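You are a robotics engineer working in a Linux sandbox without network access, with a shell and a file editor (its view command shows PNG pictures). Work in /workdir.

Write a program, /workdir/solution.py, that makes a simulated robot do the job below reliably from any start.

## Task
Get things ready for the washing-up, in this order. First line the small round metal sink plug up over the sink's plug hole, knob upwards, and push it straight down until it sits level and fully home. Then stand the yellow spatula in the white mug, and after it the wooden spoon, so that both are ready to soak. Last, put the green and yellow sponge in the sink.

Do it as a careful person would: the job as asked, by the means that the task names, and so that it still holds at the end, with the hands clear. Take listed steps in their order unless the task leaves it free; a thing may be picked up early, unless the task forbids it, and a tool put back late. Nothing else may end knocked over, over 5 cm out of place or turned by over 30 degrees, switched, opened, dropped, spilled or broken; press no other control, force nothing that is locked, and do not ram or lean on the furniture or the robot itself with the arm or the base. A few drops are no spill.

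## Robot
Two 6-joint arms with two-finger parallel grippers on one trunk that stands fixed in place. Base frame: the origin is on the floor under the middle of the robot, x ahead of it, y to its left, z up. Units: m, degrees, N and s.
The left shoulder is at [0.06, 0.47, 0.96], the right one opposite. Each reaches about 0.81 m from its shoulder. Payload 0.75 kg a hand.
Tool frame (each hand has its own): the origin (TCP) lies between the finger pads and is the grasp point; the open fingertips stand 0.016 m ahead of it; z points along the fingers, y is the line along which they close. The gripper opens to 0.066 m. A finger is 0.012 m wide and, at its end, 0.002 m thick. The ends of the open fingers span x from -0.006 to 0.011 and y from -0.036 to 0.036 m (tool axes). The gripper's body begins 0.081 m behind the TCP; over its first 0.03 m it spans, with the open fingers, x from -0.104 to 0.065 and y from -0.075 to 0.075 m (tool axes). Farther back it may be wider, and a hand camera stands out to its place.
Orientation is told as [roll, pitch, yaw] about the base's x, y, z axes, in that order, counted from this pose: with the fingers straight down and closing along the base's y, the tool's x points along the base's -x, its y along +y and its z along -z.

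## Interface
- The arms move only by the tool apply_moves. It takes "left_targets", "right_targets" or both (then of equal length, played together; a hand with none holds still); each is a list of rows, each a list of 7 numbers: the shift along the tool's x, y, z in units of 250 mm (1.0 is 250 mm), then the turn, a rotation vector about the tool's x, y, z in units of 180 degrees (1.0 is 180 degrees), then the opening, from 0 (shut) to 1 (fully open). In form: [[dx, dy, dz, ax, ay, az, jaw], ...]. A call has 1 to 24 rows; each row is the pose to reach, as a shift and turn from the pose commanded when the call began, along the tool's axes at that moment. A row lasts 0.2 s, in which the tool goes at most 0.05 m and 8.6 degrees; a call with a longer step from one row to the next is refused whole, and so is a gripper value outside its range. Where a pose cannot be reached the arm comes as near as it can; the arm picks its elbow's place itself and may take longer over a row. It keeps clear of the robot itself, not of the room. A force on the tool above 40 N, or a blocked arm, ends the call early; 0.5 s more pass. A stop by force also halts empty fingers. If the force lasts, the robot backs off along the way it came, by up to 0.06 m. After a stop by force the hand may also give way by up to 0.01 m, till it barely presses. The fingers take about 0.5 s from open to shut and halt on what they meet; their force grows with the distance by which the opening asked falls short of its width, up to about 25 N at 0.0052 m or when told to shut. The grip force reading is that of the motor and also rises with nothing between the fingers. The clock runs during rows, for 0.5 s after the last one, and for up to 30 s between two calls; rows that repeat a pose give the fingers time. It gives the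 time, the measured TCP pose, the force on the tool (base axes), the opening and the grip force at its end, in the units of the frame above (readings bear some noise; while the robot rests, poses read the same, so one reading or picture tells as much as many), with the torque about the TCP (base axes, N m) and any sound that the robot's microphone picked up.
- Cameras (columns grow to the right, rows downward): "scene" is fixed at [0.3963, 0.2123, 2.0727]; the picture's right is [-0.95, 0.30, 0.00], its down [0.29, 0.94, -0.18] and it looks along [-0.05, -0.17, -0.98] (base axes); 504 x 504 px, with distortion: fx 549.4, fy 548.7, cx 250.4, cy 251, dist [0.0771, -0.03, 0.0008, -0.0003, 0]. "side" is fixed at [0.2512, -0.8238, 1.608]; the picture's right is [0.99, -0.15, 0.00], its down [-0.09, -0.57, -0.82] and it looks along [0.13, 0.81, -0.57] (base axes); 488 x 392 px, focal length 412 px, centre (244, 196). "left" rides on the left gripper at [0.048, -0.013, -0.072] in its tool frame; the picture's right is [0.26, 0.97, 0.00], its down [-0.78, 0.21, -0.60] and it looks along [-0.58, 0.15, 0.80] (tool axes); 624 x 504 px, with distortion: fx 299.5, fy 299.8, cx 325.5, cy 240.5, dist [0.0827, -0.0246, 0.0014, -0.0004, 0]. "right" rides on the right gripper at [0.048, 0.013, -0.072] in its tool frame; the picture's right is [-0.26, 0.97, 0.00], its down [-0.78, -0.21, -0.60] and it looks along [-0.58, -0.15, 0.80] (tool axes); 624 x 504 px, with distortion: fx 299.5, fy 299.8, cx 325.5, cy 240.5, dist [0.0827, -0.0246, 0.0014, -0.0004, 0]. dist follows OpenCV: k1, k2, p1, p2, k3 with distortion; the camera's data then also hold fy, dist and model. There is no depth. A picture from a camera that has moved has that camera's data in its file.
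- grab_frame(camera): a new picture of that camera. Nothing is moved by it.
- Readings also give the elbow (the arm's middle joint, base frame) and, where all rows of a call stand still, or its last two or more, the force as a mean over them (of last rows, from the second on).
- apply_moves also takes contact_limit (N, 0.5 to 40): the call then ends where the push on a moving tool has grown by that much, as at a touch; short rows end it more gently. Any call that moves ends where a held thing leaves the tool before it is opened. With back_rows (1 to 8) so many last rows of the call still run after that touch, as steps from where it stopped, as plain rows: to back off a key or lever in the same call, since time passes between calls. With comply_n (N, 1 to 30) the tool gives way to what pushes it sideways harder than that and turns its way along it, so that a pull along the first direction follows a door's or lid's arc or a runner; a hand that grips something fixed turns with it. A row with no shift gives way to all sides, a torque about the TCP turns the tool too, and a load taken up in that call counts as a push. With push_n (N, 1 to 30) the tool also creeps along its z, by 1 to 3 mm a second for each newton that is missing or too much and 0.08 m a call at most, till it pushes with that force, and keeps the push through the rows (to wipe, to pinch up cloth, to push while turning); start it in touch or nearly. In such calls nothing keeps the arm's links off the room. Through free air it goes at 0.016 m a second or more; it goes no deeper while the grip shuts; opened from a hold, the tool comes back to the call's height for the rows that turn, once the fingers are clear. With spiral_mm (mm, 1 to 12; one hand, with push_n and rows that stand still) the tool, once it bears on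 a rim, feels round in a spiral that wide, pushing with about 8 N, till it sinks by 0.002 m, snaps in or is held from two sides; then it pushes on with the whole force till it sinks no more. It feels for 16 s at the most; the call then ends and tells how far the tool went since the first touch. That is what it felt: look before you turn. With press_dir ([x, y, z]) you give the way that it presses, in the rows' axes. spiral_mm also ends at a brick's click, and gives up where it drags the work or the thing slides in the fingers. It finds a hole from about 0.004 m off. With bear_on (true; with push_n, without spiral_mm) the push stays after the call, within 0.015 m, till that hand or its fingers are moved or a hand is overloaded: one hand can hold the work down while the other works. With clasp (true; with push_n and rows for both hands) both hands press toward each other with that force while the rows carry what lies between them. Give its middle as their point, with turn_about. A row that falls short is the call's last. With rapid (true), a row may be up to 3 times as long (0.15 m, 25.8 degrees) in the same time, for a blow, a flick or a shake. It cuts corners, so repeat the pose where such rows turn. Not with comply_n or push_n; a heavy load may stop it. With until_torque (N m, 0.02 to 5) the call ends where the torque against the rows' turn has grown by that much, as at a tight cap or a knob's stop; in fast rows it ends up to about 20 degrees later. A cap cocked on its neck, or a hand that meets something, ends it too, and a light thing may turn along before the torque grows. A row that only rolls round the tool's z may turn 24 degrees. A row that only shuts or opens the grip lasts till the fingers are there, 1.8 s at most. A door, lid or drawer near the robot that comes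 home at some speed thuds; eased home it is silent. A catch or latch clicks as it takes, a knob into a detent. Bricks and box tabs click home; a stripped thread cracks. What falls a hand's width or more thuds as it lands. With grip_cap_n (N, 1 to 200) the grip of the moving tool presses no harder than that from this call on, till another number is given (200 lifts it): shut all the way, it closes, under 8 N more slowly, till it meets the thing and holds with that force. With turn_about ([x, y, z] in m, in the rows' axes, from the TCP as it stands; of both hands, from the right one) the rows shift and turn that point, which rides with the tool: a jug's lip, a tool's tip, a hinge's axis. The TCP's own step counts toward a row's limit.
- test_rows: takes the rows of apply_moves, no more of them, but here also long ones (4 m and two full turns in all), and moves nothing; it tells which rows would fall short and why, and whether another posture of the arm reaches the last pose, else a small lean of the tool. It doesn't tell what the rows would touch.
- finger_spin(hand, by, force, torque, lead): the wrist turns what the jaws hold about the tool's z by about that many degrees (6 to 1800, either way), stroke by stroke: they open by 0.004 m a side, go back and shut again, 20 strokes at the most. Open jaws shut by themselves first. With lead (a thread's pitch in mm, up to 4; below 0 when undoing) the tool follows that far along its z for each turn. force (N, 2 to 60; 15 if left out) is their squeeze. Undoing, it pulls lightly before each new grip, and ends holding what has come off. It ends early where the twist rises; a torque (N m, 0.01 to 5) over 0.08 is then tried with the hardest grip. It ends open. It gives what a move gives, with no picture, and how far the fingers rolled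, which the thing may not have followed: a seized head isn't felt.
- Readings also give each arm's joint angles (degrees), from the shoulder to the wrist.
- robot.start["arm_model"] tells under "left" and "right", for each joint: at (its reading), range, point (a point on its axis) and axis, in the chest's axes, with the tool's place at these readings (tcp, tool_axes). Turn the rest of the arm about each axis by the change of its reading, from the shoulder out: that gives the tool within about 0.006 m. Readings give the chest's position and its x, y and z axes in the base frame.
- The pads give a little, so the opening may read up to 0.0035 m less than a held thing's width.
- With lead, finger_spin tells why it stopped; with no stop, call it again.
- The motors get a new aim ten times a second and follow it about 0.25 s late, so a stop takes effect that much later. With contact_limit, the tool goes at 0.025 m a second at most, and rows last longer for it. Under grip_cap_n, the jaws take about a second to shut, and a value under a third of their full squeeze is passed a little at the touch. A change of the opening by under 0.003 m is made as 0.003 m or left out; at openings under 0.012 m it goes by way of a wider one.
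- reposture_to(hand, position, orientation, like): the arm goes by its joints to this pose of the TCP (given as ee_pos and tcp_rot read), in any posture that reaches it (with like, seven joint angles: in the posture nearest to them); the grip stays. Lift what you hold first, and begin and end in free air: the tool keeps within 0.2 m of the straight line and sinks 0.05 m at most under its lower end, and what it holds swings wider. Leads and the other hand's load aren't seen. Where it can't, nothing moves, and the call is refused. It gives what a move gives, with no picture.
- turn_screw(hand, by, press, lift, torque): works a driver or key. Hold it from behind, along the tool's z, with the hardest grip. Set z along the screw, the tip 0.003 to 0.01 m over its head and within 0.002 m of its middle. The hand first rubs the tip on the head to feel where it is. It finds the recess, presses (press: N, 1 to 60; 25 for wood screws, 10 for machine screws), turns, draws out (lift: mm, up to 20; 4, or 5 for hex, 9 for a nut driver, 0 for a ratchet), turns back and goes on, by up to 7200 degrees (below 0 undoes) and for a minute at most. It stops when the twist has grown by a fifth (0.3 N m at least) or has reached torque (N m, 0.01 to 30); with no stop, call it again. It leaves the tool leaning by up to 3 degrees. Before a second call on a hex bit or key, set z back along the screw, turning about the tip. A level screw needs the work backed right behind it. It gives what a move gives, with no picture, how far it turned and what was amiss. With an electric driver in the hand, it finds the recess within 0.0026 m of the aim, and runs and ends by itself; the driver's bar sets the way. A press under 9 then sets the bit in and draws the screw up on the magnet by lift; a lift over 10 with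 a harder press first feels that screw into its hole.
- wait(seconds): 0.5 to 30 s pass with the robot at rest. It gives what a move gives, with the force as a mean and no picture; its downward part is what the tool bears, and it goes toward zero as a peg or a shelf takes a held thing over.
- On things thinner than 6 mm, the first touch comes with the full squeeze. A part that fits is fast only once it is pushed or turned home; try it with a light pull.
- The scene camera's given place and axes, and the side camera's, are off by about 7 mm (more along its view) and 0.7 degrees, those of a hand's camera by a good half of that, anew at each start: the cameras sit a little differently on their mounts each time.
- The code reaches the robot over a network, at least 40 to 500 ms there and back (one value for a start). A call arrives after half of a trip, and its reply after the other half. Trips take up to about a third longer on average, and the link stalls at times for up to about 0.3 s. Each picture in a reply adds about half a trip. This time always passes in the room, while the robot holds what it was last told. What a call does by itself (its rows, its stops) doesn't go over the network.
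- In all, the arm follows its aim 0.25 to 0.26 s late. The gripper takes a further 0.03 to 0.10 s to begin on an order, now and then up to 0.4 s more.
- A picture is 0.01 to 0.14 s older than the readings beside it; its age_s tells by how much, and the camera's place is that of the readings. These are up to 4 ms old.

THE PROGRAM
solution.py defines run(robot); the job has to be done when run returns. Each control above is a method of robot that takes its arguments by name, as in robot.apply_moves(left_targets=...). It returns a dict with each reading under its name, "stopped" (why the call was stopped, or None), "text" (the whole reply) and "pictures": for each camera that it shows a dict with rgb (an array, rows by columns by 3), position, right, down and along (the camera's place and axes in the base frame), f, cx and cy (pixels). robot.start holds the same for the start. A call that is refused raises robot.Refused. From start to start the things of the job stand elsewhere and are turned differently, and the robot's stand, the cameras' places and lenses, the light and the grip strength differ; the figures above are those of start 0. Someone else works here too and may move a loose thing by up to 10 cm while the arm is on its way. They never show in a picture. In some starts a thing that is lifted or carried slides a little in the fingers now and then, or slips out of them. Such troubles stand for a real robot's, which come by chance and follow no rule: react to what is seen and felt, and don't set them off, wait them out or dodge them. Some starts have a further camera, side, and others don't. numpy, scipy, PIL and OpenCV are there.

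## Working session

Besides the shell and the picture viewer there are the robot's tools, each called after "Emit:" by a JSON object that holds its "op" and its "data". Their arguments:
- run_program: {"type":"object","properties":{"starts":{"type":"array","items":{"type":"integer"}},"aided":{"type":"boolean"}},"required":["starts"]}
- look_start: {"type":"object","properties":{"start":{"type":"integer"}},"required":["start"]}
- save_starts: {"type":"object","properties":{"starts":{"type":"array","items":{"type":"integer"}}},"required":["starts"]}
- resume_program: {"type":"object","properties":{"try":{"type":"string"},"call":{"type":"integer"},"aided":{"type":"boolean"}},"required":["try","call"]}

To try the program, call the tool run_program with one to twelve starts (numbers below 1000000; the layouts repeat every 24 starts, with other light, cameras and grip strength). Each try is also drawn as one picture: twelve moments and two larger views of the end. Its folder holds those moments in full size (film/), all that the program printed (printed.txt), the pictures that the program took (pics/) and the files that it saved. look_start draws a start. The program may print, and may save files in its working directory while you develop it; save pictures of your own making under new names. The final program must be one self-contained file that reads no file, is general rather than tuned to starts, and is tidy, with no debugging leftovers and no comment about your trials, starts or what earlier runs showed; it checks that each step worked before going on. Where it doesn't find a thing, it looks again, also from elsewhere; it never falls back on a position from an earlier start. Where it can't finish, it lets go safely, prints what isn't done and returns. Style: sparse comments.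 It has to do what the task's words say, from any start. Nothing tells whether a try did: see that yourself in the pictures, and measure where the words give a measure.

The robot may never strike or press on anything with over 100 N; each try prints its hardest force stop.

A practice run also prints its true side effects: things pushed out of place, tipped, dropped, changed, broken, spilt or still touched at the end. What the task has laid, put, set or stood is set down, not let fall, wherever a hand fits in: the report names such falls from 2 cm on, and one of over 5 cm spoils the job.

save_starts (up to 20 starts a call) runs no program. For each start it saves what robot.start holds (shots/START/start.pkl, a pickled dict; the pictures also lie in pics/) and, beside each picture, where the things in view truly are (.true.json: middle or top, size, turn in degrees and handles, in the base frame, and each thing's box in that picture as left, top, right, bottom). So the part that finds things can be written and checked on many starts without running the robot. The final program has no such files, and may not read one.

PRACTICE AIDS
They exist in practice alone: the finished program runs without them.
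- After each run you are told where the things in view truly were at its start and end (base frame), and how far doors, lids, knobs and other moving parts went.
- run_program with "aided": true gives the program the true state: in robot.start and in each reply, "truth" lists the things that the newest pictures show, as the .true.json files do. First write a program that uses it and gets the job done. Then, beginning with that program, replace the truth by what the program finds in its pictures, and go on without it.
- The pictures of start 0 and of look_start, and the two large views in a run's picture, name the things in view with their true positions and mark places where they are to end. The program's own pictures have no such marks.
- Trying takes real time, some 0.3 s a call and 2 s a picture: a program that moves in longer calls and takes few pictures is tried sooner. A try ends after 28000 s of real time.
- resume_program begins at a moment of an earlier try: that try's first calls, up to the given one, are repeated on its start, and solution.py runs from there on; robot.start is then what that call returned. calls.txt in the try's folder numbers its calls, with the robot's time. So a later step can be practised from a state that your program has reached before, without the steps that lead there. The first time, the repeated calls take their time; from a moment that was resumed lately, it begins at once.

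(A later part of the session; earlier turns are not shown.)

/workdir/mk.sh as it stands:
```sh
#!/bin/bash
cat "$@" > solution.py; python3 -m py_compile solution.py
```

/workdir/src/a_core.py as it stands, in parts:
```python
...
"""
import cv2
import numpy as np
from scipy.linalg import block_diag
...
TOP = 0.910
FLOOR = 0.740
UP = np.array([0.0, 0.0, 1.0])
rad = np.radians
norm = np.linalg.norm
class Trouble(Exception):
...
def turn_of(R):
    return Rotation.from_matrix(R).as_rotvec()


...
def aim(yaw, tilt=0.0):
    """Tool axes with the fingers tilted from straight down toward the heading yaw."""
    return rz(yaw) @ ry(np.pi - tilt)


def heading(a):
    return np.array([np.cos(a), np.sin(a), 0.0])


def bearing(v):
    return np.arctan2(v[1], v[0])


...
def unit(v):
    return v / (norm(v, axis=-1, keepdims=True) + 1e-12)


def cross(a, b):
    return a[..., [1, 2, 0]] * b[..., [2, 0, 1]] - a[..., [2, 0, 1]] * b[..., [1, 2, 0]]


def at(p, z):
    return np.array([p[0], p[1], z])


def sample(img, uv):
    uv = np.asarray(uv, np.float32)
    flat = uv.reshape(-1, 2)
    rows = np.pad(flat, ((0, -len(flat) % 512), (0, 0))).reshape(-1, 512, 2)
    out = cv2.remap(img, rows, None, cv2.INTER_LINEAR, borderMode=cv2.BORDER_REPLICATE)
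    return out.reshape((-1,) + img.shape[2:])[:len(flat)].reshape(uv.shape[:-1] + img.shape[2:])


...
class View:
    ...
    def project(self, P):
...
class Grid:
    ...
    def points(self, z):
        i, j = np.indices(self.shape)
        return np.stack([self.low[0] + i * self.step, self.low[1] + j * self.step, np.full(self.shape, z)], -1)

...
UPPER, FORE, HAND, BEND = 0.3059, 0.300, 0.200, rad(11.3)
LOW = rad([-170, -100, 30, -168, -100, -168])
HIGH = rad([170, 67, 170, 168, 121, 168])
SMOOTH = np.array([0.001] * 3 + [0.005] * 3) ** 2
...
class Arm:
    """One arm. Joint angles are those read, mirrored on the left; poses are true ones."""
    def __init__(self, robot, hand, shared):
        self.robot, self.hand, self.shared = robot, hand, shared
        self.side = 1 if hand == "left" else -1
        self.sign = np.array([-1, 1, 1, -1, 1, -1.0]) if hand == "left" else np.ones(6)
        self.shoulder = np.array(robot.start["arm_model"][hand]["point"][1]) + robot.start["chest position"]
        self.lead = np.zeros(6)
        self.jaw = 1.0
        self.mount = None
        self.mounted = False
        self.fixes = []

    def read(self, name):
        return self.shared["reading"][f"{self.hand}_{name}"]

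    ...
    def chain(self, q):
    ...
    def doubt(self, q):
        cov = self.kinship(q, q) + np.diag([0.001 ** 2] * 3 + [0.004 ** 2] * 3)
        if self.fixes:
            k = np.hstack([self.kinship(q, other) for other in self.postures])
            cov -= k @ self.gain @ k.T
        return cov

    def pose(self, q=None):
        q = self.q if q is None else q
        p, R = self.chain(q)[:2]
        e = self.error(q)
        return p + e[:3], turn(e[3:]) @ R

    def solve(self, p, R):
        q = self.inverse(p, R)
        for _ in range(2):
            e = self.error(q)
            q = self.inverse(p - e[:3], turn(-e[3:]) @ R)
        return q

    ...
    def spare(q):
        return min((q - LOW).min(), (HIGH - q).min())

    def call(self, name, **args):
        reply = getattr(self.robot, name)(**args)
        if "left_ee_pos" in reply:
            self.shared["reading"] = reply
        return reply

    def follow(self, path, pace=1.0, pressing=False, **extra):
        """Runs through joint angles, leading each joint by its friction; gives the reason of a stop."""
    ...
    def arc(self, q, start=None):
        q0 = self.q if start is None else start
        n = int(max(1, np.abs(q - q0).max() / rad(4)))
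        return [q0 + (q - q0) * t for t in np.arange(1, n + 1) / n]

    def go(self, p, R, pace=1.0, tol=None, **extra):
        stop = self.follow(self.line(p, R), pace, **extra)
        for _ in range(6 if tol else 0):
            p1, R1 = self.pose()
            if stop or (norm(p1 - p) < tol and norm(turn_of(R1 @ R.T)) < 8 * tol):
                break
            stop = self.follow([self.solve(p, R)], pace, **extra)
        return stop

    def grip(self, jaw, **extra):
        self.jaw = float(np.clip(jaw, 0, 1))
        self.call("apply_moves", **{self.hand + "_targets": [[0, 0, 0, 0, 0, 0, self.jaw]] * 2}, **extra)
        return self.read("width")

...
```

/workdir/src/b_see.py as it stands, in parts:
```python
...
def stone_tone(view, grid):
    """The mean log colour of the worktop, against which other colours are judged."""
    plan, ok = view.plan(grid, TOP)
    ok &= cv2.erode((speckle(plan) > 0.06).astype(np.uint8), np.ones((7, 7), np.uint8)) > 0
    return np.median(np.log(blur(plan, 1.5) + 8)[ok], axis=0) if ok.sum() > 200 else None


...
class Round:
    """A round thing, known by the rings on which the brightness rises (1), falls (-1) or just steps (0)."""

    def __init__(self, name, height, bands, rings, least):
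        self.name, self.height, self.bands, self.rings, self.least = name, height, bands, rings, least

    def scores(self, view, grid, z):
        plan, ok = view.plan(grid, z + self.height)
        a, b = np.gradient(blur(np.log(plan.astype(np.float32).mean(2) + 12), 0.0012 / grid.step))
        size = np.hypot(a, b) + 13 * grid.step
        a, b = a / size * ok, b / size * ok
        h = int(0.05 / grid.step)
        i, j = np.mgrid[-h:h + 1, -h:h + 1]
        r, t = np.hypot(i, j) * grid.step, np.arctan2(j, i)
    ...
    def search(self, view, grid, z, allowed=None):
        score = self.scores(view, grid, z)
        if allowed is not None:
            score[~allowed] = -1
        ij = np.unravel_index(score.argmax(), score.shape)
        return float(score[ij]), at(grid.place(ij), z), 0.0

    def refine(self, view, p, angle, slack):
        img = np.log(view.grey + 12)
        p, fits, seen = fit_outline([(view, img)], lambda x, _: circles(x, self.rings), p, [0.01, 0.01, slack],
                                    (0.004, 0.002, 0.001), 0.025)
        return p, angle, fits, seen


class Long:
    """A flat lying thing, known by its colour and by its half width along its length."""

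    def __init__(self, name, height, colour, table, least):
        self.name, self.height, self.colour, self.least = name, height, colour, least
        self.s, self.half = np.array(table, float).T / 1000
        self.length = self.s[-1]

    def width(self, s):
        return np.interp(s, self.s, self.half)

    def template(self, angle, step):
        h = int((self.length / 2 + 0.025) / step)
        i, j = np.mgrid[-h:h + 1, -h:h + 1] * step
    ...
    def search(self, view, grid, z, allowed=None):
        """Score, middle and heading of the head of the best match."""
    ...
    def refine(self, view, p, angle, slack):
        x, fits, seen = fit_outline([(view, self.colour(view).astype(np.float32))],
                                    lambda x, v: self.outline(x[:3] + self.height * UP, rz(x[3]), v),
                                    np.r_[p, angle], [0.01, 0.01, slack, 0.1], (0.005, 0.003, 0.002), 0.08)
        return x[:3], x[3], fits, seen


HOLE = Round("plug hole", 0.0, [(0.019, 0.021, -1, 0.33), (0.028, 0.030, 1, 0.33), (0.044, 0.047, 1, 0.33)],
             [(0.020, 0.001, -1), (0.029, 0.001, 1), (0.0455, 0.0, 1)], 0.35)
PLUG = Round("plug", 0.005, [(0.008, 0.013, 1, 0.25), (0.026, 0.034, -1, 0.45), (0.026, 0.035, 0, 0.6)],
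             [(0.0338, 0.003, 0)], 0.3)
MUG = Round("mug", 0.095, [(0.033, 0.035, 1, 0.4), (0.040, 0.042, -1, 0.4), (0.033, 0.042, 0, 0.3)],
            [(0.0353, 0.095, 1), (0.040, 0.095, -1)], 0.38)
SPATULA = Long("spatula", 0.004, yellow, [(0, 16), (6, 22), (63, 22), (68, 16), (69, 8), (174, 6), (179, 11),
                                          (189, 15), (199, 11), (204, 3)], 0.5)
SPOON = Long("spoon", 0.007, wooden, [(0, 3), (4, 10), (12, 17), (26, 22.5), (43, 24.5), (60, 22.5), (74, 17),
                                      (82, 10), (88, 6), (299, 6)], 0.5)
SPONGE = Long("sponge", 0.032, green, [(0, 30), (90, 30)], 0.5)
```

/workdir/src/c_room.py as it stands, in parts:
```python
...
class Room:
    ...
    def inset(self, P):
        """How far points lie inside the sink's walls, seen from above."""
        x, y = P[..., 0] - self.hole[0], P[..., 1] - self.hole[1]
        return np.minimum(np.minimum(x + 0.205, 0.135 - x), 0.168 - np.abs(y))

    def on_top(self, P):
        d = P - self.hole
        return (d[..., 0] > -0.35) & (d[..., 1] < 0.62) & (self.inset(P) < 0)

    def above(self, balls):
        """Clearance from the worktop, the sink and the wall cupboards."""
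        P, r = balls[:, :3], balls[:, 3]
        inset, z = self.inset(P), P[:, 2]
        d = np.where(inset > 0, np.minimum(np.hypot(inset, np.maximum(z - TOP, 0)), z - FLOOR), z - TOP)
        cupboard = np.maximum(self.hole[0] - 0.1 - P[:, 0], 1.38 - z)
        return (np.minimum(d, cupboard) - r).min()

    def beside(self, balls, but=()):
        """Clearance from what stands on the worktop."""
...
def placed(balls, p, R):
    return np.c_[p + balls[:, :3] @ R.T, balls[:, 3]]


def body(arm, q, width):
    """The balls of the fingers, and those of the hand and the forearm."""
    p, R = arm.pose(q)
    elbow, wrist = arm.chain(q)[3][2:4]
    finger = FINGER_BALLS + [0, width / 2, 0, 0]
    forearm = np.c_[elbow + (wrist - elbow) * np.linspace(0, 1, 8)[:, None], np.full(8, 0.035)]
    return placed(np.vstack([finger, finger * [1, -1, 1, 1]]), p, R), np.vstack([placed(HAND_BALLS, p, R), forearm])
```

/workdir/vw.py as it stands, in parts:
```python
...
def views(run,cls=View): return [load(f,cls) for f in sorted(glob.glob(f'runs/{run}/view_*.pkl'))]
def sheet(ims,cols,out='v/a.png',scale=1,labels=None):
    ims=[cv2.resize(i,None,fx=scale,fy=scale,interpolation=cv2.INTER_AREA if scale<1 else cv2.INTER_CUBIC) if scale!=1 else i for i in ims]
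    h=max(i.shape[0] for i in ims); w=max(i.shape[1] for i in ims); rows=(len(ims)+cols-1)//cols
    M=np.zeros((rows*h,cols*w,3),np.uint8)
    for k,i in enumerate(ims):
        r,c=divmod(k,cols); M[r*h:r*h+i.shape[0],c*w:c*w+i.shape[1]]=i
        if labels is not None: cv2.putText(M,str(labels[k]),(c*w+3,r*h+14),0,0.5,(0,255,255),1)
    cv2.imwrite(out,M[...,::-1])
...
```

```bash
cd /workdir && python3 - <<'E'
s=open('src/a_core.py').read()
s=s.replace("LOW = rad([-170, -100, 30, -168, -100, -168])","LOW = rad([-170, -100, 35, -168, 12, -171])").replace("HIGH = rad([170, 67, 170, 168, 121, 168])","HIGH = rad([170, 67, 165, 168, 121, 171])")
s=s.replace("        self.jaw = 1.0\n","        self.jaw = 1.0\n        self.load = np.zeros((0, 4))\n        self.tone = None\n")
s=s.replace('''import cv2
''','''from itertools import product

import cv2
''')
open('src/a_core.py','w').write(s)
E
cat > src/d_job.py <<'E'


# ---------------------------------------------------------------- the job

class Work:
    """Looking for things and moving among them."""

    def __init__(self, robot):
        self.robot = robot
        self.shared = {"reading": robot.start}
        self.left, self.right = Arm(robot, "left", self.shared), Arm(robot, "right", self.shared)
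        self.places = {}
        self.room = None
        self.tone = None

    # ---- moving

    def other(self, arm):
        return self.right if arm is self.left else self.left

    def gauge(self, arm, width=None, but=()):
        """A function that gives the clearance of the arm and its load at some joint angles."""
        width = arm.read("width") if width is None else width
        other = self.other(arm)
        others = np.vstack(body(other, other.q, other.read("width")) + (placed(other.load, *other.pose()),))

        def clearance(q):
            balls = np.vstack(body(arm, q, width) + (placed(arm.load, *arm.pose(q)),))
            apart = (norm(balls[:, None, :3] - others[:, :3], axis=-1) - balls[:, 3:] - others[:, 3]).min()
            return min(self.room.above(balls), self.room.beside(balls, but), apart - 0.02)

        return clearance

    def route(self, arm, p, R, start=None, but=()):
        """The way to a pose with the most room, and by how much it falls short of enough."""
        clearance = self.gauge(arm, but=but)
        q0, q1 = arm.q if start is None else start, arm.solve(p, R)
        p0, R0 = arm.pose(q0)
        enough = 0.03 if arm.fixes else 0.055
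        ends = clearance(q0) - 0.003, clearance(q1) - 0.003
        best = None, -1.0
        for rise, fall, draw in sorted(product((0, 0.06, 0.13, 0.21), (0, 0.06, 0.13, 0.21), (0, 0.6)), key=sum):
            a, b = (P + h * (UP - draw * unit(at(P - arm.shoulder, 0))) for P, h in ((p0, rise), (p, fall)))
            path = [q0] + (arm.line(a, R0, (p0, R0)) if rise else [])
            path += arm.arc(arm.solve(b, R), path[-1]) + (arm.line(p, R, (b, R)) if fall else [])
            if (min(map(arm.spare, path)) < min(0, arm.spare(q0)) - 0.01
                    or np.abs(np.diff(path, axis=0)).max() > rad(25)):
                continue
            gone = np.cumsum(np.r_[0, norm(np.diff([arm.chain(q)[0] for q in path], axis=0), axis=1)])
            need = np.minimum(enough, np.minimum(ends[0] + 0.25 * gone, ends[1] + 0.25 * (gone[-1] - gone)))
            margin = 0.0
            for q, n in zip(path, need):
                margin = min(margin, clearance(q) - n)
                if margin < best[1]:
                    break
            if margin > best[1]:
                best = path[1:], margin
            if margin >= 0:
                break
        return best

    def travel(self, arm, p, R, tol=None, pace=1.0, but=()):
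        path, margin = self.route(arm, p, R, but=but)
        if margin < -0.02:
            raise Trouble("no clear way for the " + arm.hand + " arm")
        stop = arm.follow(path, pace)
        return stop or (tol and arm.settle(p, R, tol))

    def park(self, arm):
        p, R = np.array([0.24, 0.52 * arm.side, 1.12]), aim(0)
        if norm(arm.pose()[0] - p) < 0.03:
            return
        if self.room:
            self.travel(arm, p, R)
        else:
            arm.follow(arm.arc(arm.solve(p, R)))

    def vantages(self, arm, target, turns, tilts, distances, off=22):
        """Free poses from which the hand's camera has the target between the fingertips."""
        clearance = self.gauge(arm)
        for distance, tilt, yaw in product(distances, tilts, turns):
            R = aim(bearing(target - arm.shoulder) + rad(yaw), rad(tilt))
            p = target - R @ (distance * heading_in_tool(off) + [0.048, 0, -0.072])
            q = arm.solve(p, R)
            if arm.spare(q) > 0.1 and clearance(q) > (0.03 if arm.fixes else 0.06):
                yield p, R, q

    # ---- looking

    def overview(self):
        view = View(self.robot.grab_frame(camera="scene")["pictures"]["scene"])
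        view.tone = self.tone
        for arm in (self.left, self.right):
            for ball in np.vstack(body(arm, arm.q, arm.read("width"))):
                u, v = view.project(ball[:3])
                cv2.circle(view.free, (int(u), int(v)), int(ball[3] * view.K[0, 0] / norm(ball[:3] - view.p)), 0, -1)
        return view

    def stone(self):
        return Grid(self.room.hole + [-0.33, 0.21, 0], self.room.hole + [0.1, 0.6, 0], 0.002)

    def look(self, arm, fix=True):
        view = arm.look(fix)
        if arm.tone is None:
            arm.tone = stone_tone(view, self.stone())
        view.tone = self.tone if arm.tone is None else arm.tone
        return view

    def begin(self):
        for arm in (self.left, self.right):
            self.park(arm)
        for _ in range(3):
            self.left.call("wait", seconds=0.5)
            scene = self.shared["scene"] = self.overview()
            score, p, _ = HOLE.search(scene, Grid((0.35, -0.6), (0.9, 0.25), 0.002), FLOOR)
            if score > HOLE.least:
                break
        else:
            raise Trouble("the plug hole is not to be seen")
        self.room = Room(HOLE.refine(scene, p, 0, 0.0002)[0])
        self.tone = scene.tone = stone_tone(scene, self.stone())
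        for thing in (MUG, SPONGE, SPATULA, SPOON, PLUG):
            self.spot(thing, scene)

    def calibrate(self, arm, count):
        """Learns the errors of the arm's readings from views of the open worktop."""
        target = at(self.room.hole + [-0.24, 0.3 if arm is self.right else 0.42, 0], TOP)
        tried = []
        for _ in range(count + 3):
            poses = [v for v in self.vantages(arm, target, (0, 35, -35, 70, -70), (15, 0, 30, 45), (0.27, 0.34))
                     if all(norm(v[2] - q) > 0.1 for q in tried)]
            if len(arm.fixes) >= count or not poses:
                break
            p, R, q = max(poses, key=lambda v: arm.doubt(v[2]).trace()) if arm.fixes else poses[0]
            tried.append(q)
            self.travel(arm, p, R)
            self.look(arm)
        if len(arm.fixes) < 2:
            raise Trouble("the " + arm.hand + " camera can't be tied to the scene")

    def note(self, thing, p, angle):
        self.places[thing] = p, angle
        if thing is MUG:
            handle = [np.r_[(p + r * heading(angle))[:2], 0.012, TOP, TOP + 0.085] for r in (0.05, 0.066)]
            self.room.loose[thing] = np.array([[p[0], p[1], 0.041, TOP, TOP + 0.096]] + handle)
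        elif thing is SPONGE:
            self.room.loose[thing] = np.array([np.r_[(p + s * heading(angle))[:2], 0.04, p[2], p[2] + 0.036]
                                               for s in (-0.017, 0.017)])

    def spot(self, thing, view, near=None, reach=0.14, slack=0.0002):
        """Looks for a thing in one view, near a place or anywhere on the worktop and in the sink."""
        hole, span = self.room.hole, getattr(thing, "length", 0.1) / 2 + 0.02
        if near is None:
            grid = Grid(hole + [-0.36 - span, -0.55, 0], hole + [0.25, 0.62 + span, 0], thing.step)
        else:
            grid = Grid(near - reach - span, near + reach + span, 0.002)
        P, found = grid.points(0), []
        close = np.ones(grid.shape, bool) if near is None else norm(P - at(near, 0), axis=-1) < reach
        if thing is PLUG and MUG in self.places:
            close &= norm(P - at(self.places[MUG][0], 0), axis=-1) > 0.06
        for z, allowed in ((TOP, self.room.on_top(P)), (FLOOR, self.room.inset(P) > 0.01)):
            if thing is PLUG and z == FLOOR:
                allowed &= norm(P - at(hole, 0), axis=-1) > 0.015
            if (allowed & close).any() and (near is None or abs(near[2] - z) < 0.05) and not (found and found[0][0] > 0.6):
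                found.append(thing.search(view, grid, z, allowed & close))
        score, p, angle = max(found, key=lambda f: f[0], default=(0, None, None))
        if score < thing.least:
            return False
        fine, turned, fits, seen = thing.refine(view, p, angle, slack)
        if norm(fine - p) < 0.012 and fits > 0.3:
            p, angle = fine, turned
        self.note(thing, p, handle_side(view, p) if thing is MUG else angle)
        return True


def heading_in_tool(off):
    return np.array([-np.sin(rad(off)), 0, np.cos(rad(off))])


def handle_side(view, p):
    angles = rad(np.arange(0, 360, 6))
    along = np.array([heading(a) for a in angles])[:, None]
    line = p + 0.075 * UP + along * np.linspace(0.052, 0.07, 6)[:, None]
    middle, a, b = (np.log(sample(view.grey, view.project(line + t * cross(UP, along))) + 12)
                    for t in (0, 0.015, -0.015))
    return angles[(middle.min(1) - (a + b).mean(1) / 2 + 0.5 * middle.mean(1)).argmax()]
E
python3 - <<'E'
s=open('/workdir/src/a_core.py').read()
a=s.index('    def go(self'); b=s.index('    def grip(self')
s=s[:a]+'''    def settle(self, p, R, tol):
        for _ in range(6):
            p1, R1 = self.pose()
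            if norm(p1 - p) < tol and norm(turn_of(R1 @ R.T)) < 8 * tol:
                break
            stop = self.follow([self.solve(p, R)])
            if stop:
                return stop
        return None

    def go(self, p, R, pace=1.0, tol=None, **extra):
        return self.follow(self.line(p, R), pace, **extra) or (tol and self.settle(p, R, tol))

'''+s[b:]
open('/workdir/src/a_core.py','w').write(s)
s=open('/workdir/src/b_see.py').read()
s=s.replace('''just steps (0)."""

''','''just steps (0)."""

    step = 0.002

''').replace('''along its length."""

''','''along its length."""

    step = 0.003

''')
open('/workdir/src/b_see.py','w').write(s)
E
cat > src/dev.py <<'E'

# ---- dev hooks
import pickle as _pk, os as _os, time as _time
np.set_printoptions(precision=4, suppress=True, linewidth=200)
_LOG=open('log.txt','w'); _VIEWS=[]
def log(*a): print(*a,file=_LOG,flush=True)
def keep(tag,v):
    d=dict(v.__dict__); d.pop('grey',None); d['free']=d['free'].astype(np.uint8); d['tag']=tag
    _pk.dump(d,open(f'view_{len(_VIEWS):03d}.pkl','wb')); _VIEWS.append(tag); return len(_VIEWS)-1
_look=Work.look
def _look2(self,arm,*a,**k):
    p0,R0=arm.pose(); v=_look(self,arm,*a,**k); v.q=arm.q; v.truth=self.shared['reading'].get('truth'); v.other=self.other(arm).pose()
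    log('  view',keep(arm.hand,v),arm.hand,'mounted' if arm.mounted else 'UNMOUNTED','fixed',v.fixed,'tcp',v.tool_p,'innov',np.round((v.tool_p-p0)*1000,1),np.round(np.degrees(turn_of(v.tool_R@R0.T)),2)); return v
Work.look=_look2
_ov=Work.overview
def _ov2(self):
    v=_ov(self); log('  view',keep('scene',v),'scene'); return v
Work.overview=_ov2
_follow=Arm.follow
def _follow2(self,path,*a,**k):
    path=list(path); s=_follow(self,path,*a,**k); p,R=self.chain(path[-1])[:2]; p1,R1=self.chain(self.q)[:2]
    log('    mv',self.hand[0],self.shared['reading']['time'],'n',len(path),'to',np.round(self.pose()[0],4),'err',np.round((p1-p)*1000,1),'%.1f'%np.degrees(norm(turn_of(R1@R.T))),'q',np.degrees(self.q).round().astype(int),'F',np.round(self.read('contact_force')).astype(int),'w',self.read('width'),s or '')
    return s
Arm.follow=_follow2
_call=Arm.call
def _call2(self,name,**a):
    r=_call(self,name,**a)
    for l in r.get('text','').split('\n'):
        if not l.startswith(('time','left_','right_','chest','truth')) and l.strip(): log('      |',l[:200])
    return r
Arm.call=_call2
def _wrap(cls,name,fmt):
    f=getattr(cls,name)
    def g(self,*a,**k):
        r=f(self,*a,**k); log('  ',name,fmt(self,a,r)); return r
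    setattr(cls,name,g)
for _c in (Round,Long):
    _wrap(_c,'search',lambda s,a,r:'%s %.2f %s %.0f'%(s.name,r[0],r[1],np.degrees(r[2])))
    _wrap(_c,'refine',lambda s,a,r:'%s %s %.1f fits %.2f seen %.2f'%(s.name,r[0],np.degrees(r[1]),r[2],r[3]))
_wrap(Arm,'grip',lambda s,a,r:'%s %s -> %s force %s'%(s.hand,a,r,s.read('grip_force')))
E
cat > src/exp4.py <<'E'
def run(robot):
    W=Work(robot); W.begin(); R=W.right; W.calibrate(R,4)
    hole=W.room.hole; PAD=np.array([0.0027,0,0.008])
    for tilt in range(12,50,2):
        Rh=aim(bearing(hole-R.shoulder),rad(tilt)); q=R.solve(hole+0.022*UP-Rh@PAD,Rh)
        if q[2]>rad(52): break
    log('tilt',tilt,'clear',W.gauge(R,0.02)(q))
    for k in range(2):
        p=W.places[PLUG][0]; Rg=aim(bearing(p-R.shoulder),rad(tilt)); g=p+0.022*UP-Rg@PAD
        W.travel(R,g+[0,0,(0.11,0.055)[k]]-Rg[:,2]*(0.08,0.02)[k],Rg,tol=0.003); v=W.look(R,fix=k==0); W.spot(PLUG,v,p,slack=0.003)
    p=W.places[PLUG][0]; g=p+0.022*UP-Rg@PAD
    R.go(g+0.012*UP,Rg,tol=0.0012); R.go(g,Rg,tol=0.001,pace=0.5); v=W.look(R,False)
    R.grip(0); W.look(R,False); R.go(g+0.05*UP,Rg,pace=0.5); v=W.look(R,False)
    tp,tR=R.pose(); inh=Rg.T@(p-g); log('refine in hand',PLUG.refine(v,tp+tR@inh,0,0.003)[0]-(tp+tR@inh))
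    R.load=np.array([np.r_[inh,0.03]])
    g=hole-Rh@inh; side=Rh[:,1]; back=-heading(bearing(hole-R.shoulder))
    for off in (0.05*UP+0.07*back,0.03*UP+0.075*side+0.02*back,0.03*UP-0.075*side+0.02*back):
        W.travel(R,g+off,Rh,tol=0.003); v=W.look(R,False); sc,h,_=HOLE.search(v,Grid(hole-0.08,hole+0.08,0.0015),FLOOR); h=HOLE.refine(v,h,0,0.004)[0]
        c=PLUG.refine(v,v.tool_p+v.tool_R@inh,0,0.003)[0]; inh=v.tool_R.T@(c-v.tool_p); log('in hand',inh*1000)
    g=h-Rh@inh
    R.go(g+0.02*UP,Rh,tol=0.001); W.look(R,False); R.go(g+0.008*UP,Rh,tol=0.001,pace=0.4); W.look(R,False)
    for n in (4,10,18,26):
        d=R.pose()[1].T@-UP
        R.call('apply_moves',right_targets=[[0]*7]*8,push_n=n,press_dir=[float(x) for x in d]); log('push',n,(R.pose()[0]-g)*1000,R.read('contact_force'),R.read('width'))
        v=W.look(R,False); c=PLUG.refine(v,v.tool_p+v.tool_R@inh,0,0.003)[0]; log('in hand',v.tool_R.T@(c-v.tool_p)*1000, 'vs hole',(c-h)*1000)
    R.lead=np.zeros(6); R.grip(1); R.load=np.zeros((0,4)); W.look(R,False)
    for off in (0.04*UP+0.02*back,0.09*UP+0.05*back):
        R.go(g+off,Rh); v=W.look(R,False); log('plug vs hole',(PLUG.refine(v,h,0,0.005)[0]-h)*1000)
    W.park(R); W.overview()
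E
./mk.sh src/a_core.py src/b_see.py src/c_room.py src/d_job.py src/dev.py src/exp4.py
```

```text
(no output)
```

Emit:
{"op": "run_program", "data": {"starts": [0]}}

```text
start 0: the program ran to its end; ended at 116 s after 87 calls; force stops 1, the hardest at 40 N; side effects: none; picture: runs/006_start0/film.png
truly, at the start (base frame, m): plug middle [0.339, -0.052, 0.925], turned 3.0 degrees; kitchen sink plug hole top [0.623, -0.21, 0.74], turned -90.0 degrees; spatula middle [0.4, 0.268, 0.913], turned -90.0 degrees; mug middle [0.5, 0.264, 0.957], turned 60.0 degrees; wooden spoon middle [0.33, 0.15, 0.918], turned -90.0 degrees; sponge middle [0.318, -0.344, 0.927]; sink bowl inside top [0.593, -0.21, 0.74], turned -90.0 degrees; kettle lid middle [0.671, 0.265, 1.125], turned to -0.0 degrees (shut 0.0, open 82.0); kettle switch middle [0.573, 0.213, 0.948], turned to 0.0 degrees (shut 0.0, open 14.0)
truly, at the end (base frame, m): plug middle [0.628, -0.212, 0.753], turned -28.0 degrees; kitchen sink plug hole top [0.623, -0.21, 0.74], turned -90.0 degrees; spatula middle [0.4, 0.268, 0.913], turned -90.0 degrees; mug middle [0.5, 0.264, 0.957], turned 60.0 degrees; wooden spoon middle [0.33, 0.15, 0.918], turned -90.0 degrees; sponge middle [0.318, -0.344, 0.927]; sink bowl inside top [0.593, -0.21, 0.74], turned -90.0 degrees; milk pan middle [0.414, -0.832, 1.007], turned 160.0 degrees
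truly, parts that move: kettle lid turns from 0 (shut) to 82 (open) degrees: -0 at the start, -0 to -0 on the way, -0 at the end; kettle switch turns from 0 (shut) to 14 (open) degrees: 0 at the start, 0 to 0 on the way, 0 at the end; top kitchen unit drawer slides from 0 (shut) to 475 (open) mm: 0 at the start, 0 to 0 on the way, 0 at the end; tap spout turns from 0 (shut) to 60 (open) degrees: 0 at the start, 0 to 0 on the way, 0 at the end; tap lever turns from 0 (shut) to 40 (open) degrees: 0 at the start, 0 to 0 on the way, 0 at the end; second kitchen unit drawer slides from 0 (shut) to 475 (open) mm: 0 at the start, 0 to 0 on the way, 0 at the end; kitchen unit sink cupboard door turns from 0 (shut) to 94 (open) degrees: 0 at the start, 0 to 0 on the way, 0 at the end
```

```bash
cd /workdir && grep -v "^    mv" runs/006_start0/log.txt | cut -c1-190; grep "mv" runs/006_start0/log.txt | tail -32 | cut -c1-170;  python3 -c "
from vw import *
V=views('006_start0'); sheet([v.rgb for v in V[5:]],5,scale=0.55,labels=list(range(5,40)))"
```

```text
      | left joints allow a turn about the tool's z of: [160.0, -190.0]
      | right joints allow a turn about the tool's z of: [190.0, -160.0]
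  view 0 scene
   search plug hole 0.83 [ 0.636 -0.232  0.74 ] 0
   refine plug hole [ 0.6351 -0.2322  0.74  ] 0.0 fits 1.00 seen 1.00
   search mug 0.79 [0.4971 0.2318 0.91  ] 0
   refine mug [0.4967 0.2311 0.91  ] 0.0 fits 0.92 seen 1.00
   search sponge 0.99 [ 0.3271 -0.3652  0.91  ] 22
   refine sponge [ 0.3274 -0.3652  0.91  ] 20.7 fits 0.79 seen 1.00
   search spatula 0.82 [0.4051 0.2468 0.91  ] 91
   refine spatula [0.406  0.2485 0.91  ] 90.6 fits 0.83 seen 1.00
   search spoon 0.85 [0.3366 0.1328 0.91  ] -90
   refine spoon [0.3371 0.1301 0.91  ] -89.6 fits 0.75 seen 1.00
   search plug 0.51 [ 0.3471 -0.0742  0.91  ] 0
   search plug 0.26 [ 0.4671 -0.3242  0.74  ] 0
   refine plug [ 0.3486 -0.0725  0.91  ] 0.0 fits 0.79 seen 1.00
      | right joints allow a turn about the tool's z of: [170.0, -170.0]
  view 1 right mounted fixed True tcp [ 0.3535 -0.0323  1.0674] innov [  7.8 -17.7  -1.3] [-0.77 -1.21  2.06]
      | right joints allow a turn about the tool's z of: [250.0, -90.0]
  view 2 right mounted fixed True tcp [ 0.4085 -0.163   1.0234] innov [ 2.4 -1.4  1.3] [0.02 0.4  0.18]
      | right joints allow a turn about the tool's z of: [80.0, -260.0]
  view 3 right mounted fixed True tcp [ 0.1869 -0.022   1.0278] innov [ 0.8 -0.9 -0.7] [-0.03 -0.2   0.19]
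      | right joints allow a turn about the tool's z of: [160.0, -180.0]
  view 4 right mounted fixed True tcp [ 0.2739 -0.1273  1.024 ] innov [ 0.2 -0.  -0.2] [-0.02 -0.08 -0.02]
tilt 16 clear 0.014950555342463706
      | right joints allow a turn about the tool's z of: [170.0, -180.0]
  view 5 right mounted fixed True tcp [ 0.3361 -0.0883  1.1307] innov [ 0.1 -0.1  1.2] [0.02 0.2  0.2 ]
   search plug 0.29 [ 0.3486 -0.0705  0.91  ] 0
      | right joints allow a turn about the tool's z of: [170.0, -180.0]
  view 6 right mounted fixed False tcp [ 0.3464 -0.0782  1.0132] innov [-0.2 -0.2 -0.5] [-0.06  0.04  0.01]
   search plug 0.39 [ 0.3486 -0.0705  0.91  ] 0
   refine plug [ 0.3479 -0.0719  0.9141] 0.0 fits 0.88 seen 1.00
      | right joints allow a turn about the tool's z of: [170.0, -180.0]
      | right joints allow a turn about the tool's z of: [170.0, -180.0]
      | right joints allow a turn about the tool's z of: [170.0, -180.0]
      | right joints allow a turn about the tool's z of: [170.0, -180.0]
      | right joints allow a turn about the tool's z of: [170.0, -180.0]
      | right joints allow a turn about the tool's z of: [170.0, -180.0]
      | right joints allow a turn about the tool's z of: [170.0, -180.0]
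      | right joints allow a turn about the tool's z of: [170.0, -180.0]
      | right joints allow a turn about the tool's z of: [170.0, -180.0]
      | right joints allow a turn about the tool's z of: [170.0, -180.0]
      | right joints allow a turn about the tool's z of: [170.0, -180.0]
      | right joints allow a turn about the tool's z of: [170.0, -180.0]
      | right joints allow a turn about the tool's z of: [170.0, -180.0]
      | right joints allow a turn about the tool's z of: [170.0, -180.0]
  view 7 right mounted fixed False tcp [ 0.3476 -0.0708  0.9433] innov [-0.2 -0.2 -0.5] [-0.07  0.05  0.  ]
      | right joints allow a turn about the tool's z of: [170.0, -180.0]
   grip right (0,) -> 0.0196 force 25.5
  view 8 right mounted fixed False tcp [ 0.3473 -0.0703  0.9421] innov [0. 0. 0.] [ 0.05 -0.03  0.  ]
      | right joints allow a turn about the tool's z of: [170.0, -180.0]
  view 9 right mounted fixed False tcp [ 0.3493 -0.0722  0.9958] innov [ 0.  -0.   0.7] [ 0.08  0.05 -0.05]
   refine plug [ 0.3487 -0.0732  0.9675] 0.0 fits 0.69 seen 0.71
refine in hand [-0.0001 -0.0006  0.0021]
      | right joints allow a turn about the tool's z of: [170.0, -180.0]
  view 10 right mounted fixed False tcp [ 0.5716 -0.2594  0.8185] innov [-0.2 -0.2 -0.5] [-0.03  0.05 -0.01]
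   search plug hole 0.26 [ 0.6061 -0.2357  0.74  ] 0
   refine plug hole [ 0.6067 -0.2358  0.738 ] 0.0 fits 0.24 seen 0.80
   refine plug [ 0.5713 -0.2602  0.789 ] 0.0 fits 0.65 seen 0.71
in hand [ 8.9258 -0.6193 28.1126]
      | right joints allow a turn about the tool's z of: [160.0, -190.0]
      | right joints allow a turn about the tool's z of: [160.0, -190.0]
      | right joints allow a turn about the tool's z of: [160.0, -190.0]
      | right joints allow a turn about the tool's z of: [160.0, -180.0]
  view 11 right mounted fixed False tcp [ 0.5898 -0.1708  0.8014] innov [-0.  -0.2  0.1] [-0.02  0.03 -0.01]
   search plug hole 0.42 [ 0.6316 -0.2282  0.74  ] 0
   refine plug hole [ 0.6321 -0.2283  0.7387] 0.0 fits 0.51 seen 0.86
   refine plug [ 0.5892 -0.1711  0.7727] 0.0 fits 0.63 seen 0.71
in hand [ 8.6641 -0.303  27.3334]
      | right joints allow a turn about the tool's z of: [180.0, -170.0]
      | right joints allow a turn about the tool's z of: [180.0, -170.0]
  view 12 right mounted fixed False tcp [ 0.6457 -0.3079  0.8   ] innov [ 0.2 -0.  -0. ] [ 0.02  0.04 -0.1 ]
   search plug hole 0.56 [ 0.6316 -0.2297  0.74  ] 0
   refine plug hole [ 0.63   -0.2318  0.7423] 0.0 fits 0.52 seen 0.81
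   refine plug [ 0.6424 -0.3082  0.7732] 0.0 fits 0.51 seen 0.71
in hand [10.3566  0.9666 24.8962]
      | right joints allow a turn about the tool's z of: [170.0, -180.0]
      | right joints allow a turn about the tool's z of: [170.0, -180.0]
  view 13 right mounted fixed False tcp [ 0.6333 -0.2307  0.7885] innov [-0.1  0.5  0.1] [0.01 0.01 0.27]
      | right joints allow a turn about the tool's z of: [170.0, -180.0]
  view 14 right mounted fixed False tcp [ 0.6329 -0.2317  0.7759] innov [-0.3 -0.1 -0.7] [-0.07  0.   -0.03]
      | right joints allow a turn about the tool's z of: [170.0, -180.0]
push 4 [ 0.9458  0.2205 -1.35  ] [-23.6, -12.1, 8.4] 0.0196
  view 15 right mounted fixed False tcp [ 0.6342 -0.2312  0.7678] innov [ 0.1  0.1 -0. ] [-0.01  0.03  0.  ]
   refine plug [ 0.6303 -0.2319  0.7413] 0.0 fits 0.54 seen 0.72
in hand [11.2341  0.9123 24.3026] vs hole [ 0.3375 -0.0678 -1.0663]
      | right joints allow a turn about the tool's z of: [170.0, -180.0]
push 10 [ 1.801   0.562  -1.2794] [-15.9, -7.5, 12.5] 0.0196
  view 16 right mounted fixed False tcp [ 0.6351 -0.2309  0.7678] innov [0.1 0.1 0. ] [ 0.01 -0.02  0.  ]
   refine plug [ 0.6308 -0.231   0.7418] 0.0 fits 0.50 seen 0.72
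in hand [11.3584  1.5664 23.8139] vs hole [ 0.7933  0.8274 -0.5603]
      | right joints allow a turn about the tool's z of: [170.0, -180.0]
push 18 [ 3.4246  1.5881 -1.6771] [-20.7, -10.0, 19.4] 0.0196
  view 17 right mounted fixed False tcp [ 0.6371 -0.2296  0.7675] innov [0.5 0.3 0.1] [ 0.06 -0.12  0.01]
   refine plug [ 0.6359 -0.2299  0.7397] 0.0 fits 0.69 seen 0.71
in hand [ 9.4068  0.2732 26.2719] vs hole [ 5.9624  1.9491 -2.6628]
      | right joints allow a turn about the tool's z of: [170.0, -180.0]
      | stops so far: 1, the hardest at 40 N
      | stopped in row 5 (right hand): the force on the tool passed its limit at 40 N (the readings are from after the stop); the commanded pose is now the measured one
push 26 [ 6.1367  2.7492 -4.5049] [13.9, 6.3, -0.7] 0.0194
      | stops so far: 1, the hardest at 40 N
  view 18 right mounted fixed False tcp [ 0.6394 -0.2288  0.7647] innov [ 0.  -0.   0.1] [-0.05 -0.03 -0.04]
   refine plug [ 0.637  -0.2296  0.7397] 0.0 fits 0.60 seen 0.69
in hand [10.0065  0.2216 23.0223] vs hole [ 7.0572  2.2111 -2.603 ]
      | right joints allow a turn about the tool's z of: [170.0, -180.0]
      | stops so far: 1, the hardest at 40 N
   grip right (1,) -> 0.0659 force 0.1
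      | stops so far: 1, the hardest at 40 N
  view 19 right mounted fixed False tcp [ 0.6382 -0.2292  0.7644] innov [ 0.  -0.1 -0. ] [-0.    0.01 -0.01]
      | right joints allow a turn about the tool's z of: [170.0, -180.0]
      | stops so far: 1, the hardest at 40 N
      | stops so far: 1, the hardest at 40 N
  view 20 right mounted fixed False tcp [ 0.6128 -0.241   0.8042] innov [-0.2 -0.1  0.1] [-0.01  0.02 -0.  ]
   refine plug [ 0.6299 -0.2336  0.748 ] 0.0 fits 0.46 seen 1.00
plug vs hole [-0.1161 -1.7524  5.6523]
      | right joints allow a turn about the tool's z of: [170.0, -180.0]
      | stops so far: 1, the hardest at 40 N
      | stops so far: 1, the hardest at 40 N
  view 21 right mounted fixed False tcp [ 0.5857 -0.2498  0.8597] innov [-0.3 -0.1  0. ] [-0.02  0.04  0.  ]
   refine plug [ 0.6294 -0.2341  0.751 ] 0.0 fits 0.60 seen 1.00
plug vs hole [-0.6225 -2.2622  8.7   ]
      | right joints allow a turn about the tool's z of: [180.0, -160.0]
      | stops so far: 1, the hardest at 40 N
  view 22 scene
    mv r 25.2 n 42 to [ 0.186  -0.0211  1.0284] err [0.8 0.5 2.5] 0.4 q [ 91  12  92 -46  65  87] F [  2 -18  -5] w 0.0659 
    mv r 29.8 n 19 to [ 0.2737 -0.1273  1.0242] err [-0.7 -1.4 -1.7] 0.2 q [ 61 -13 122  -6  26  10] F [ 7 13  2] w 0.0659 
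    mv r 33.9 n 16 to [ 0.336  -0.0882  1.1295] err [0.1 1.8 2.2] 0.2 q [56 16 57  0 91  4] F [-13 -18 -14] w 0.0659 
    mv r 37.7 n 5 to [ 0.3466 -0.078   1.0137] err [ 0.9 -1.4 -1. ] 0.6 q [56 16 78  0 69  5] F [2 3 7] w 0.0659 
    mv r 40.5 n 3 to [ 0.3461 -0.0687  0.9565] err [-2.   2.9 -0.1] 0.5 q [56 20 84  0 60  4] F [2 3 6] w 0.0659 
    mv r 41.8 n 1 to [ 0.3496 -0.0733  0.9555] err [ 1.5 -1.7 -1.1] 0.4 q [56 19 85  0 60  5] F [10 16  0] w 0.0659 
    mv r 43.0 n 1 to [ 0.348  -0.0716  0.9571] err [-0.2 -0.   0.5] 0.6 q [56 19 85  0 60  4] F [ -9 -14  -5] w 0.0659 
    mv r 44.3 n 1 to [ 0.3498 -0.0704  0.9594] err [1.6 1.2 2.8] 0.7 q [56 19 84  0 60  5] F [-6 -6  0] w 0.0659 
    mv r 45.6 n 1 to [ 0.3479 -0.0707  0.9561] err [-0.2  0.9 -0.5] 0.8 q [56 20 85  0 60  4] F [3 3 6] w 0.0659 
    mv r 46.8 n 1 to [ 0.3484 -0.0732  0.9553] err [ 0.2 -1.6 -1.3] 0.8 q [56 20 85  1 60  5] F [ 9 15  1] w 0.0659 
    mv r 48.0 n 1 to [ 0.3475 -0.0715  0.9561] err [-0.6  0.1 -0.5] 0.6 q [56 19 85 -1 60  5] F [11 15 -1] w 0.0659 
    mv r 49.5 n 1 to [ 0.3482 -0.072   0.9424] err [ 0.1 -0.5 -2.1] 0.4 q [56 20 86  0 58  5] F [-4 -5  1] w 0.0659 
    mv r 50.7 n 1 to [ 0.3476 -0.0714  0.9479] err [-0.5  0.2  3.3] 0.6 q [56 20 86  0 58  5] F [ 4  5 -5] w 0.0659 
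    mv r 52.0 n 1 to [ 0.3492 -0.0713  0.9429] err [ 1.1  0.2 -1.6] 1.1 q [56 20 86  0 57  5] F [-1 -2  3] w 0.0659 
    mv r 53.2 n 1 to [ 0.3476 -0.0718  0.9447] err [-0.5 -0.2  0.1] 0.6 q [56 20 86  0 58  4] F [ 1 -2 -9] w 0.0659 
    mv r 54.5 n 1 to [ 0.3471 -0.0724  0.9435] err [-1.  -0.8 -1. ] 0.2 q [56 20 87  0 57  5] F [12 18  1] w 0.0659 
    mv r 55.8 n 1 to [ 0.3487 -0.0709  0.9478] err [0.6 0.6 3.3] 0.4 q [56 20 86  0 58  5] F [-11 -16  -4] w 0.0659 
    mv r 57.0 n 1 to [ 0.3478 -0.0706  0.9437] err [-0.3  1.  -0.8] 0.6 q [56 20 86  0 58  4] F [2 2 5] w 0.0659 
    mv r 63.0 n 3 to [ 0.3492 -0.0721  0.9951] err [ 1.1 -0.6  0.5] 0.9 q [56 18 79  0 67  5] F [ -2  -1 -10] w 0.0196 
    mv r 68.4 n 20 to [ 0.5718 -0.2592  0.8191] err [ 1.1 -0.4 -1.4] 0.4 q [24 38 81  0 45  5] F [4 3 5] w 0.0196 
    mv r 72.0 n 9 to [ 0.5875 -0.1669  0.802 ] err [-0.8  3.5  1.6] 0.4 q [32 52 57 -2 55 14] F [5 4 5] w 0.0196 
    mv r 73.2 n 1 to [ 0.589  -0.1741  0.7976] err [ 0.6 -3.7 -2.8] 0.4 q [32 52 59 -3 54 14] F [24 16 -6] w 0.0196 
    mv r 74.5 n 1 to [ 0.5873 -0.1675  0.8023] err [-1.   2.9  1.9] 0.3 q [32 52 58 -3 54 14] F [-1 -2 -7] w 0.0196 
    mv r 75.7 n 1 to [ 0.5899 -0.1706  0.8013] err [ 1.5 -0.2  0.9] 0.6 q [32 52 58 -2 54 13] F [18 13 -6] w 0.0196 
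    mv r 79.5 n 7 to [ 0.6454 -0.3076  0.804 ] err [-0.2  1.4  3.6] 0.6 q [17 50 62  3 52 -5] F [7 4 6] w 0.0196 
    mv r 80.8 n 1 to [ 0.6455 -0.3079  0.8   ] err [-0.1  1.1 -0.4] 0.3 q [17 50 61  3 53 -4] F [-25  -5   3] w 0.0196 
    mv r 83.8 n 5 to [ 0.6324 -0.2341  0.7864] err [-0.8 -2.6 -2.7] 0.5 q [24 55 54  0 55  5] F [-26 -12   3] w 0.0196 
    mv r 85.1 n 1 to [ 0.6333 -0.2313  0.7884] err [ 0.1  0.3 -0.7] 0.1 q [24 55 54  0 55  5] F [-25 -13   1] w 0.0196 
    mv r 87.9 n 1 to [ 0.6332 -0.2316  0.7766] err [-0.  -0.1 -0.5] 0.3 q [24 56 54  0 53  5] F [6 2 5] w 0.0196 
    mv r 107.2 n 3 to [ 0.613  -0.2409  0.8041] err [-1.7 -1.7 -5. ] 0.8 q [24 49 63  0 53  4] F [21 10 -8] w 0.0659 
    mv r 110.0 n 4 to [ 0.586  -0.2497  0.8596] err [-1.   0.9  0.5] 0.3 q [25 38 73  0 53  5] F [22  9 -4] w 0.0659 
    mv r 115.3 n 18 to [ 0.2374 -0.519   1.1174] err [-2.5  1.  -2.6] 0.8 q [-10 -35 110   1 104  -8] F [9 0 8] w 0.0659 
```

View /workdir/v/a.png

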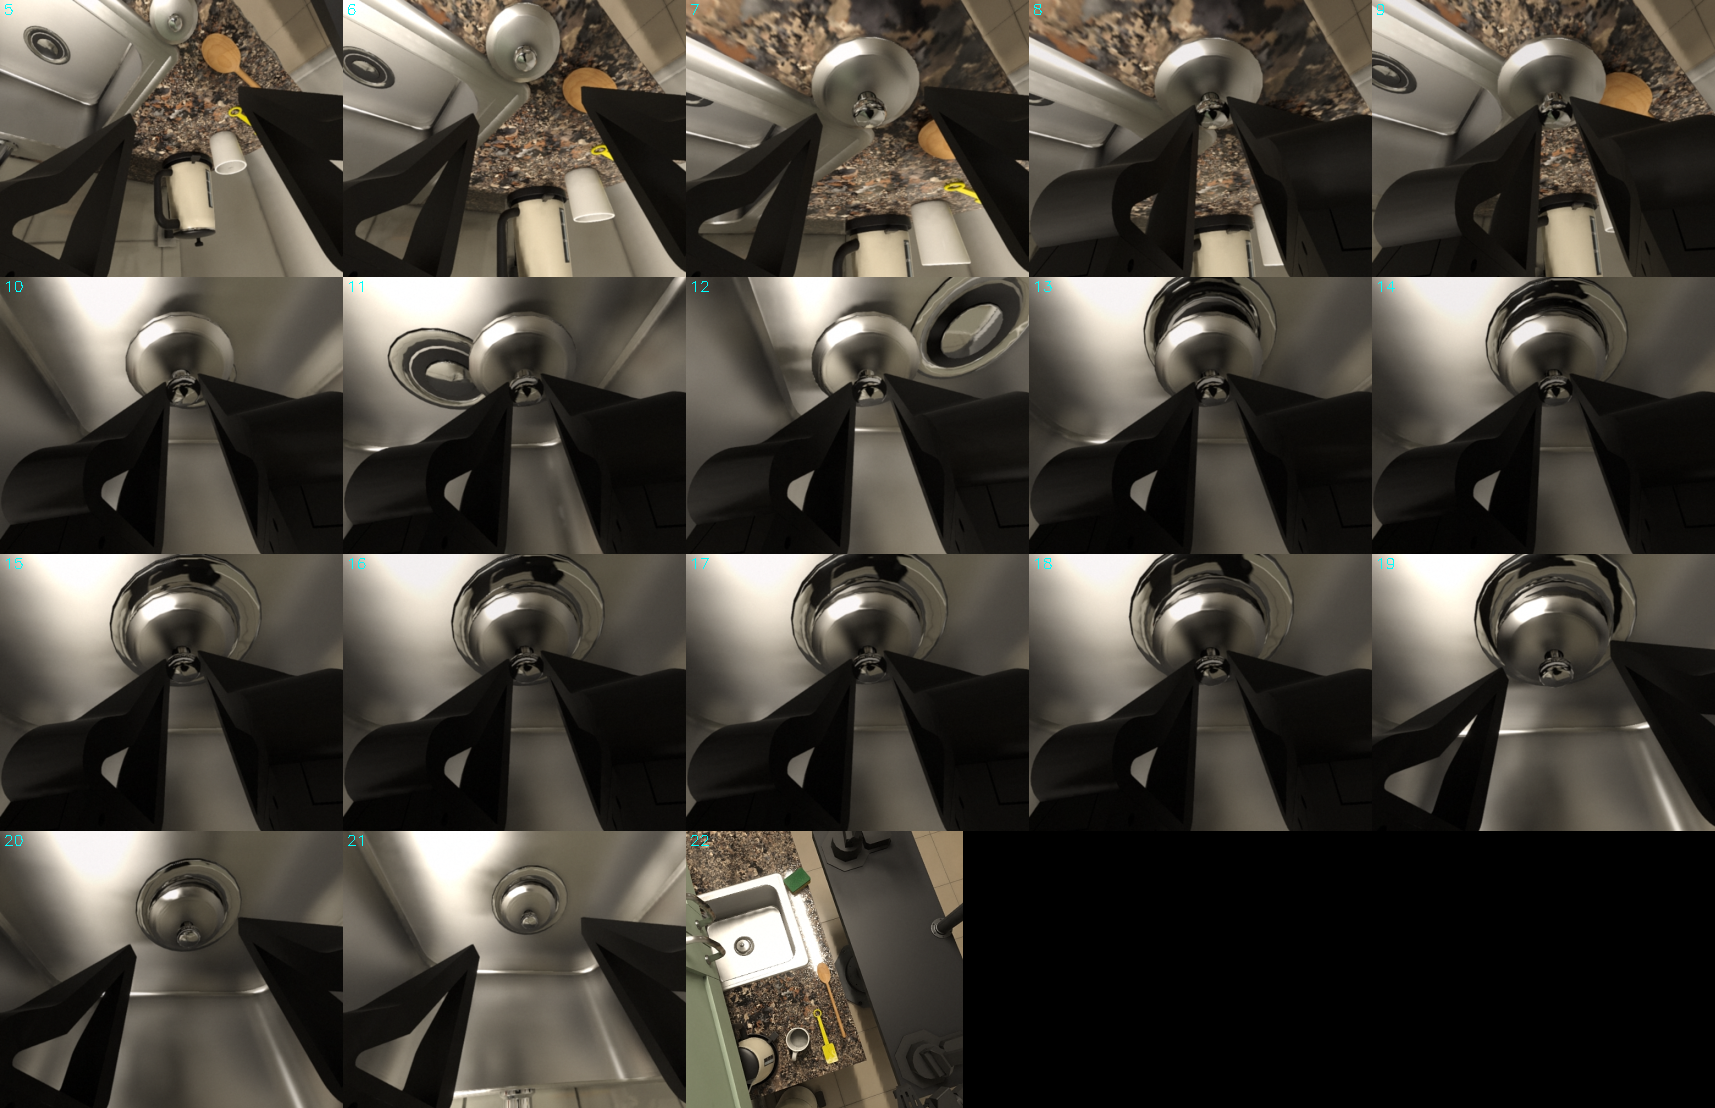

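```bash
cd /workdir && python3 -c "
import cv2,numpy as np
ims=[]
for f in ('start0/pics/000_scene.png','start0/pics/000_side.png','start0/pics/000_right.png'):
    im=cv2.imread(f); m=(im[...,1]>200)&(im[...,0]<80)&(im[...,2]<80); ys,xs=np.where(m); print(f,len(ys), ys.min() if len(ys) else 0)
im=cv2.imread('start0/pics/000_scene.png'); a=cv2.resize(im[195:235,95:345],None,fx=6,fy=6,interpolation=cv2.INTER_CUBIC)
cv2.imwrite('v/a.png',a)
"; ls start0 start0/pics runs/006_start0 runs/006_start0/film; cat start0/pics/000_scene.json | head -c 600
```

```text
start0/pics/000_scene.png 627 206
start0/pics/000_side.png 524 169
start0/pics/000_right.png 462 237
runs/006_start0:
calls.txt
film
film.png
log.txt
pics
printed.txt
solution.py
view_000.pkl
view_001.pkl
view_002.pkl
view_003.pkl
view_004.pkl
view_005.pkl
view_006.pkl
view_007.pkl
view_008.pkl
view_009.pkl
view_010.pkl
view_011.pkl
view_012.pkl
view_013.pkl
view_014.pkl
view_015.pkl
view_016.pkl
view_017.pkl
view_018.pkl
view_019.pkl
view_020.pkl
view_021.pkl
view_022.pkl

runs/006_start0/film:
00_0s.png
01_6s.png
02_20s.png
03_31s.png
04_43s.png
05_53s.png
06_64s.png
07_76s.png
08_86s.png
09_99s.png
10_110s.png
11_116s.png

start0:
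pics

start0/pics:
000_left.json
000_left.png
000_right.json
000_right.png
000_scene.json
000_scene.png
000_side.json
000_side.png
{"position": [0.3963, 0.2123, 2.0727], "right": [-0.9541, 0.2996, 0.0], "down": [0.2946, 0.9383, -0.1809], "along": [-0.0542, -0.1726, -0.9835], "f": 549.4, "cx": 250.4, "cy": 251.0, "fy": 548.7, "dist": [0.0771, -0.03, 0.0008, -0.0003, 0], "model": "radial", "age_s": 0.065}
```

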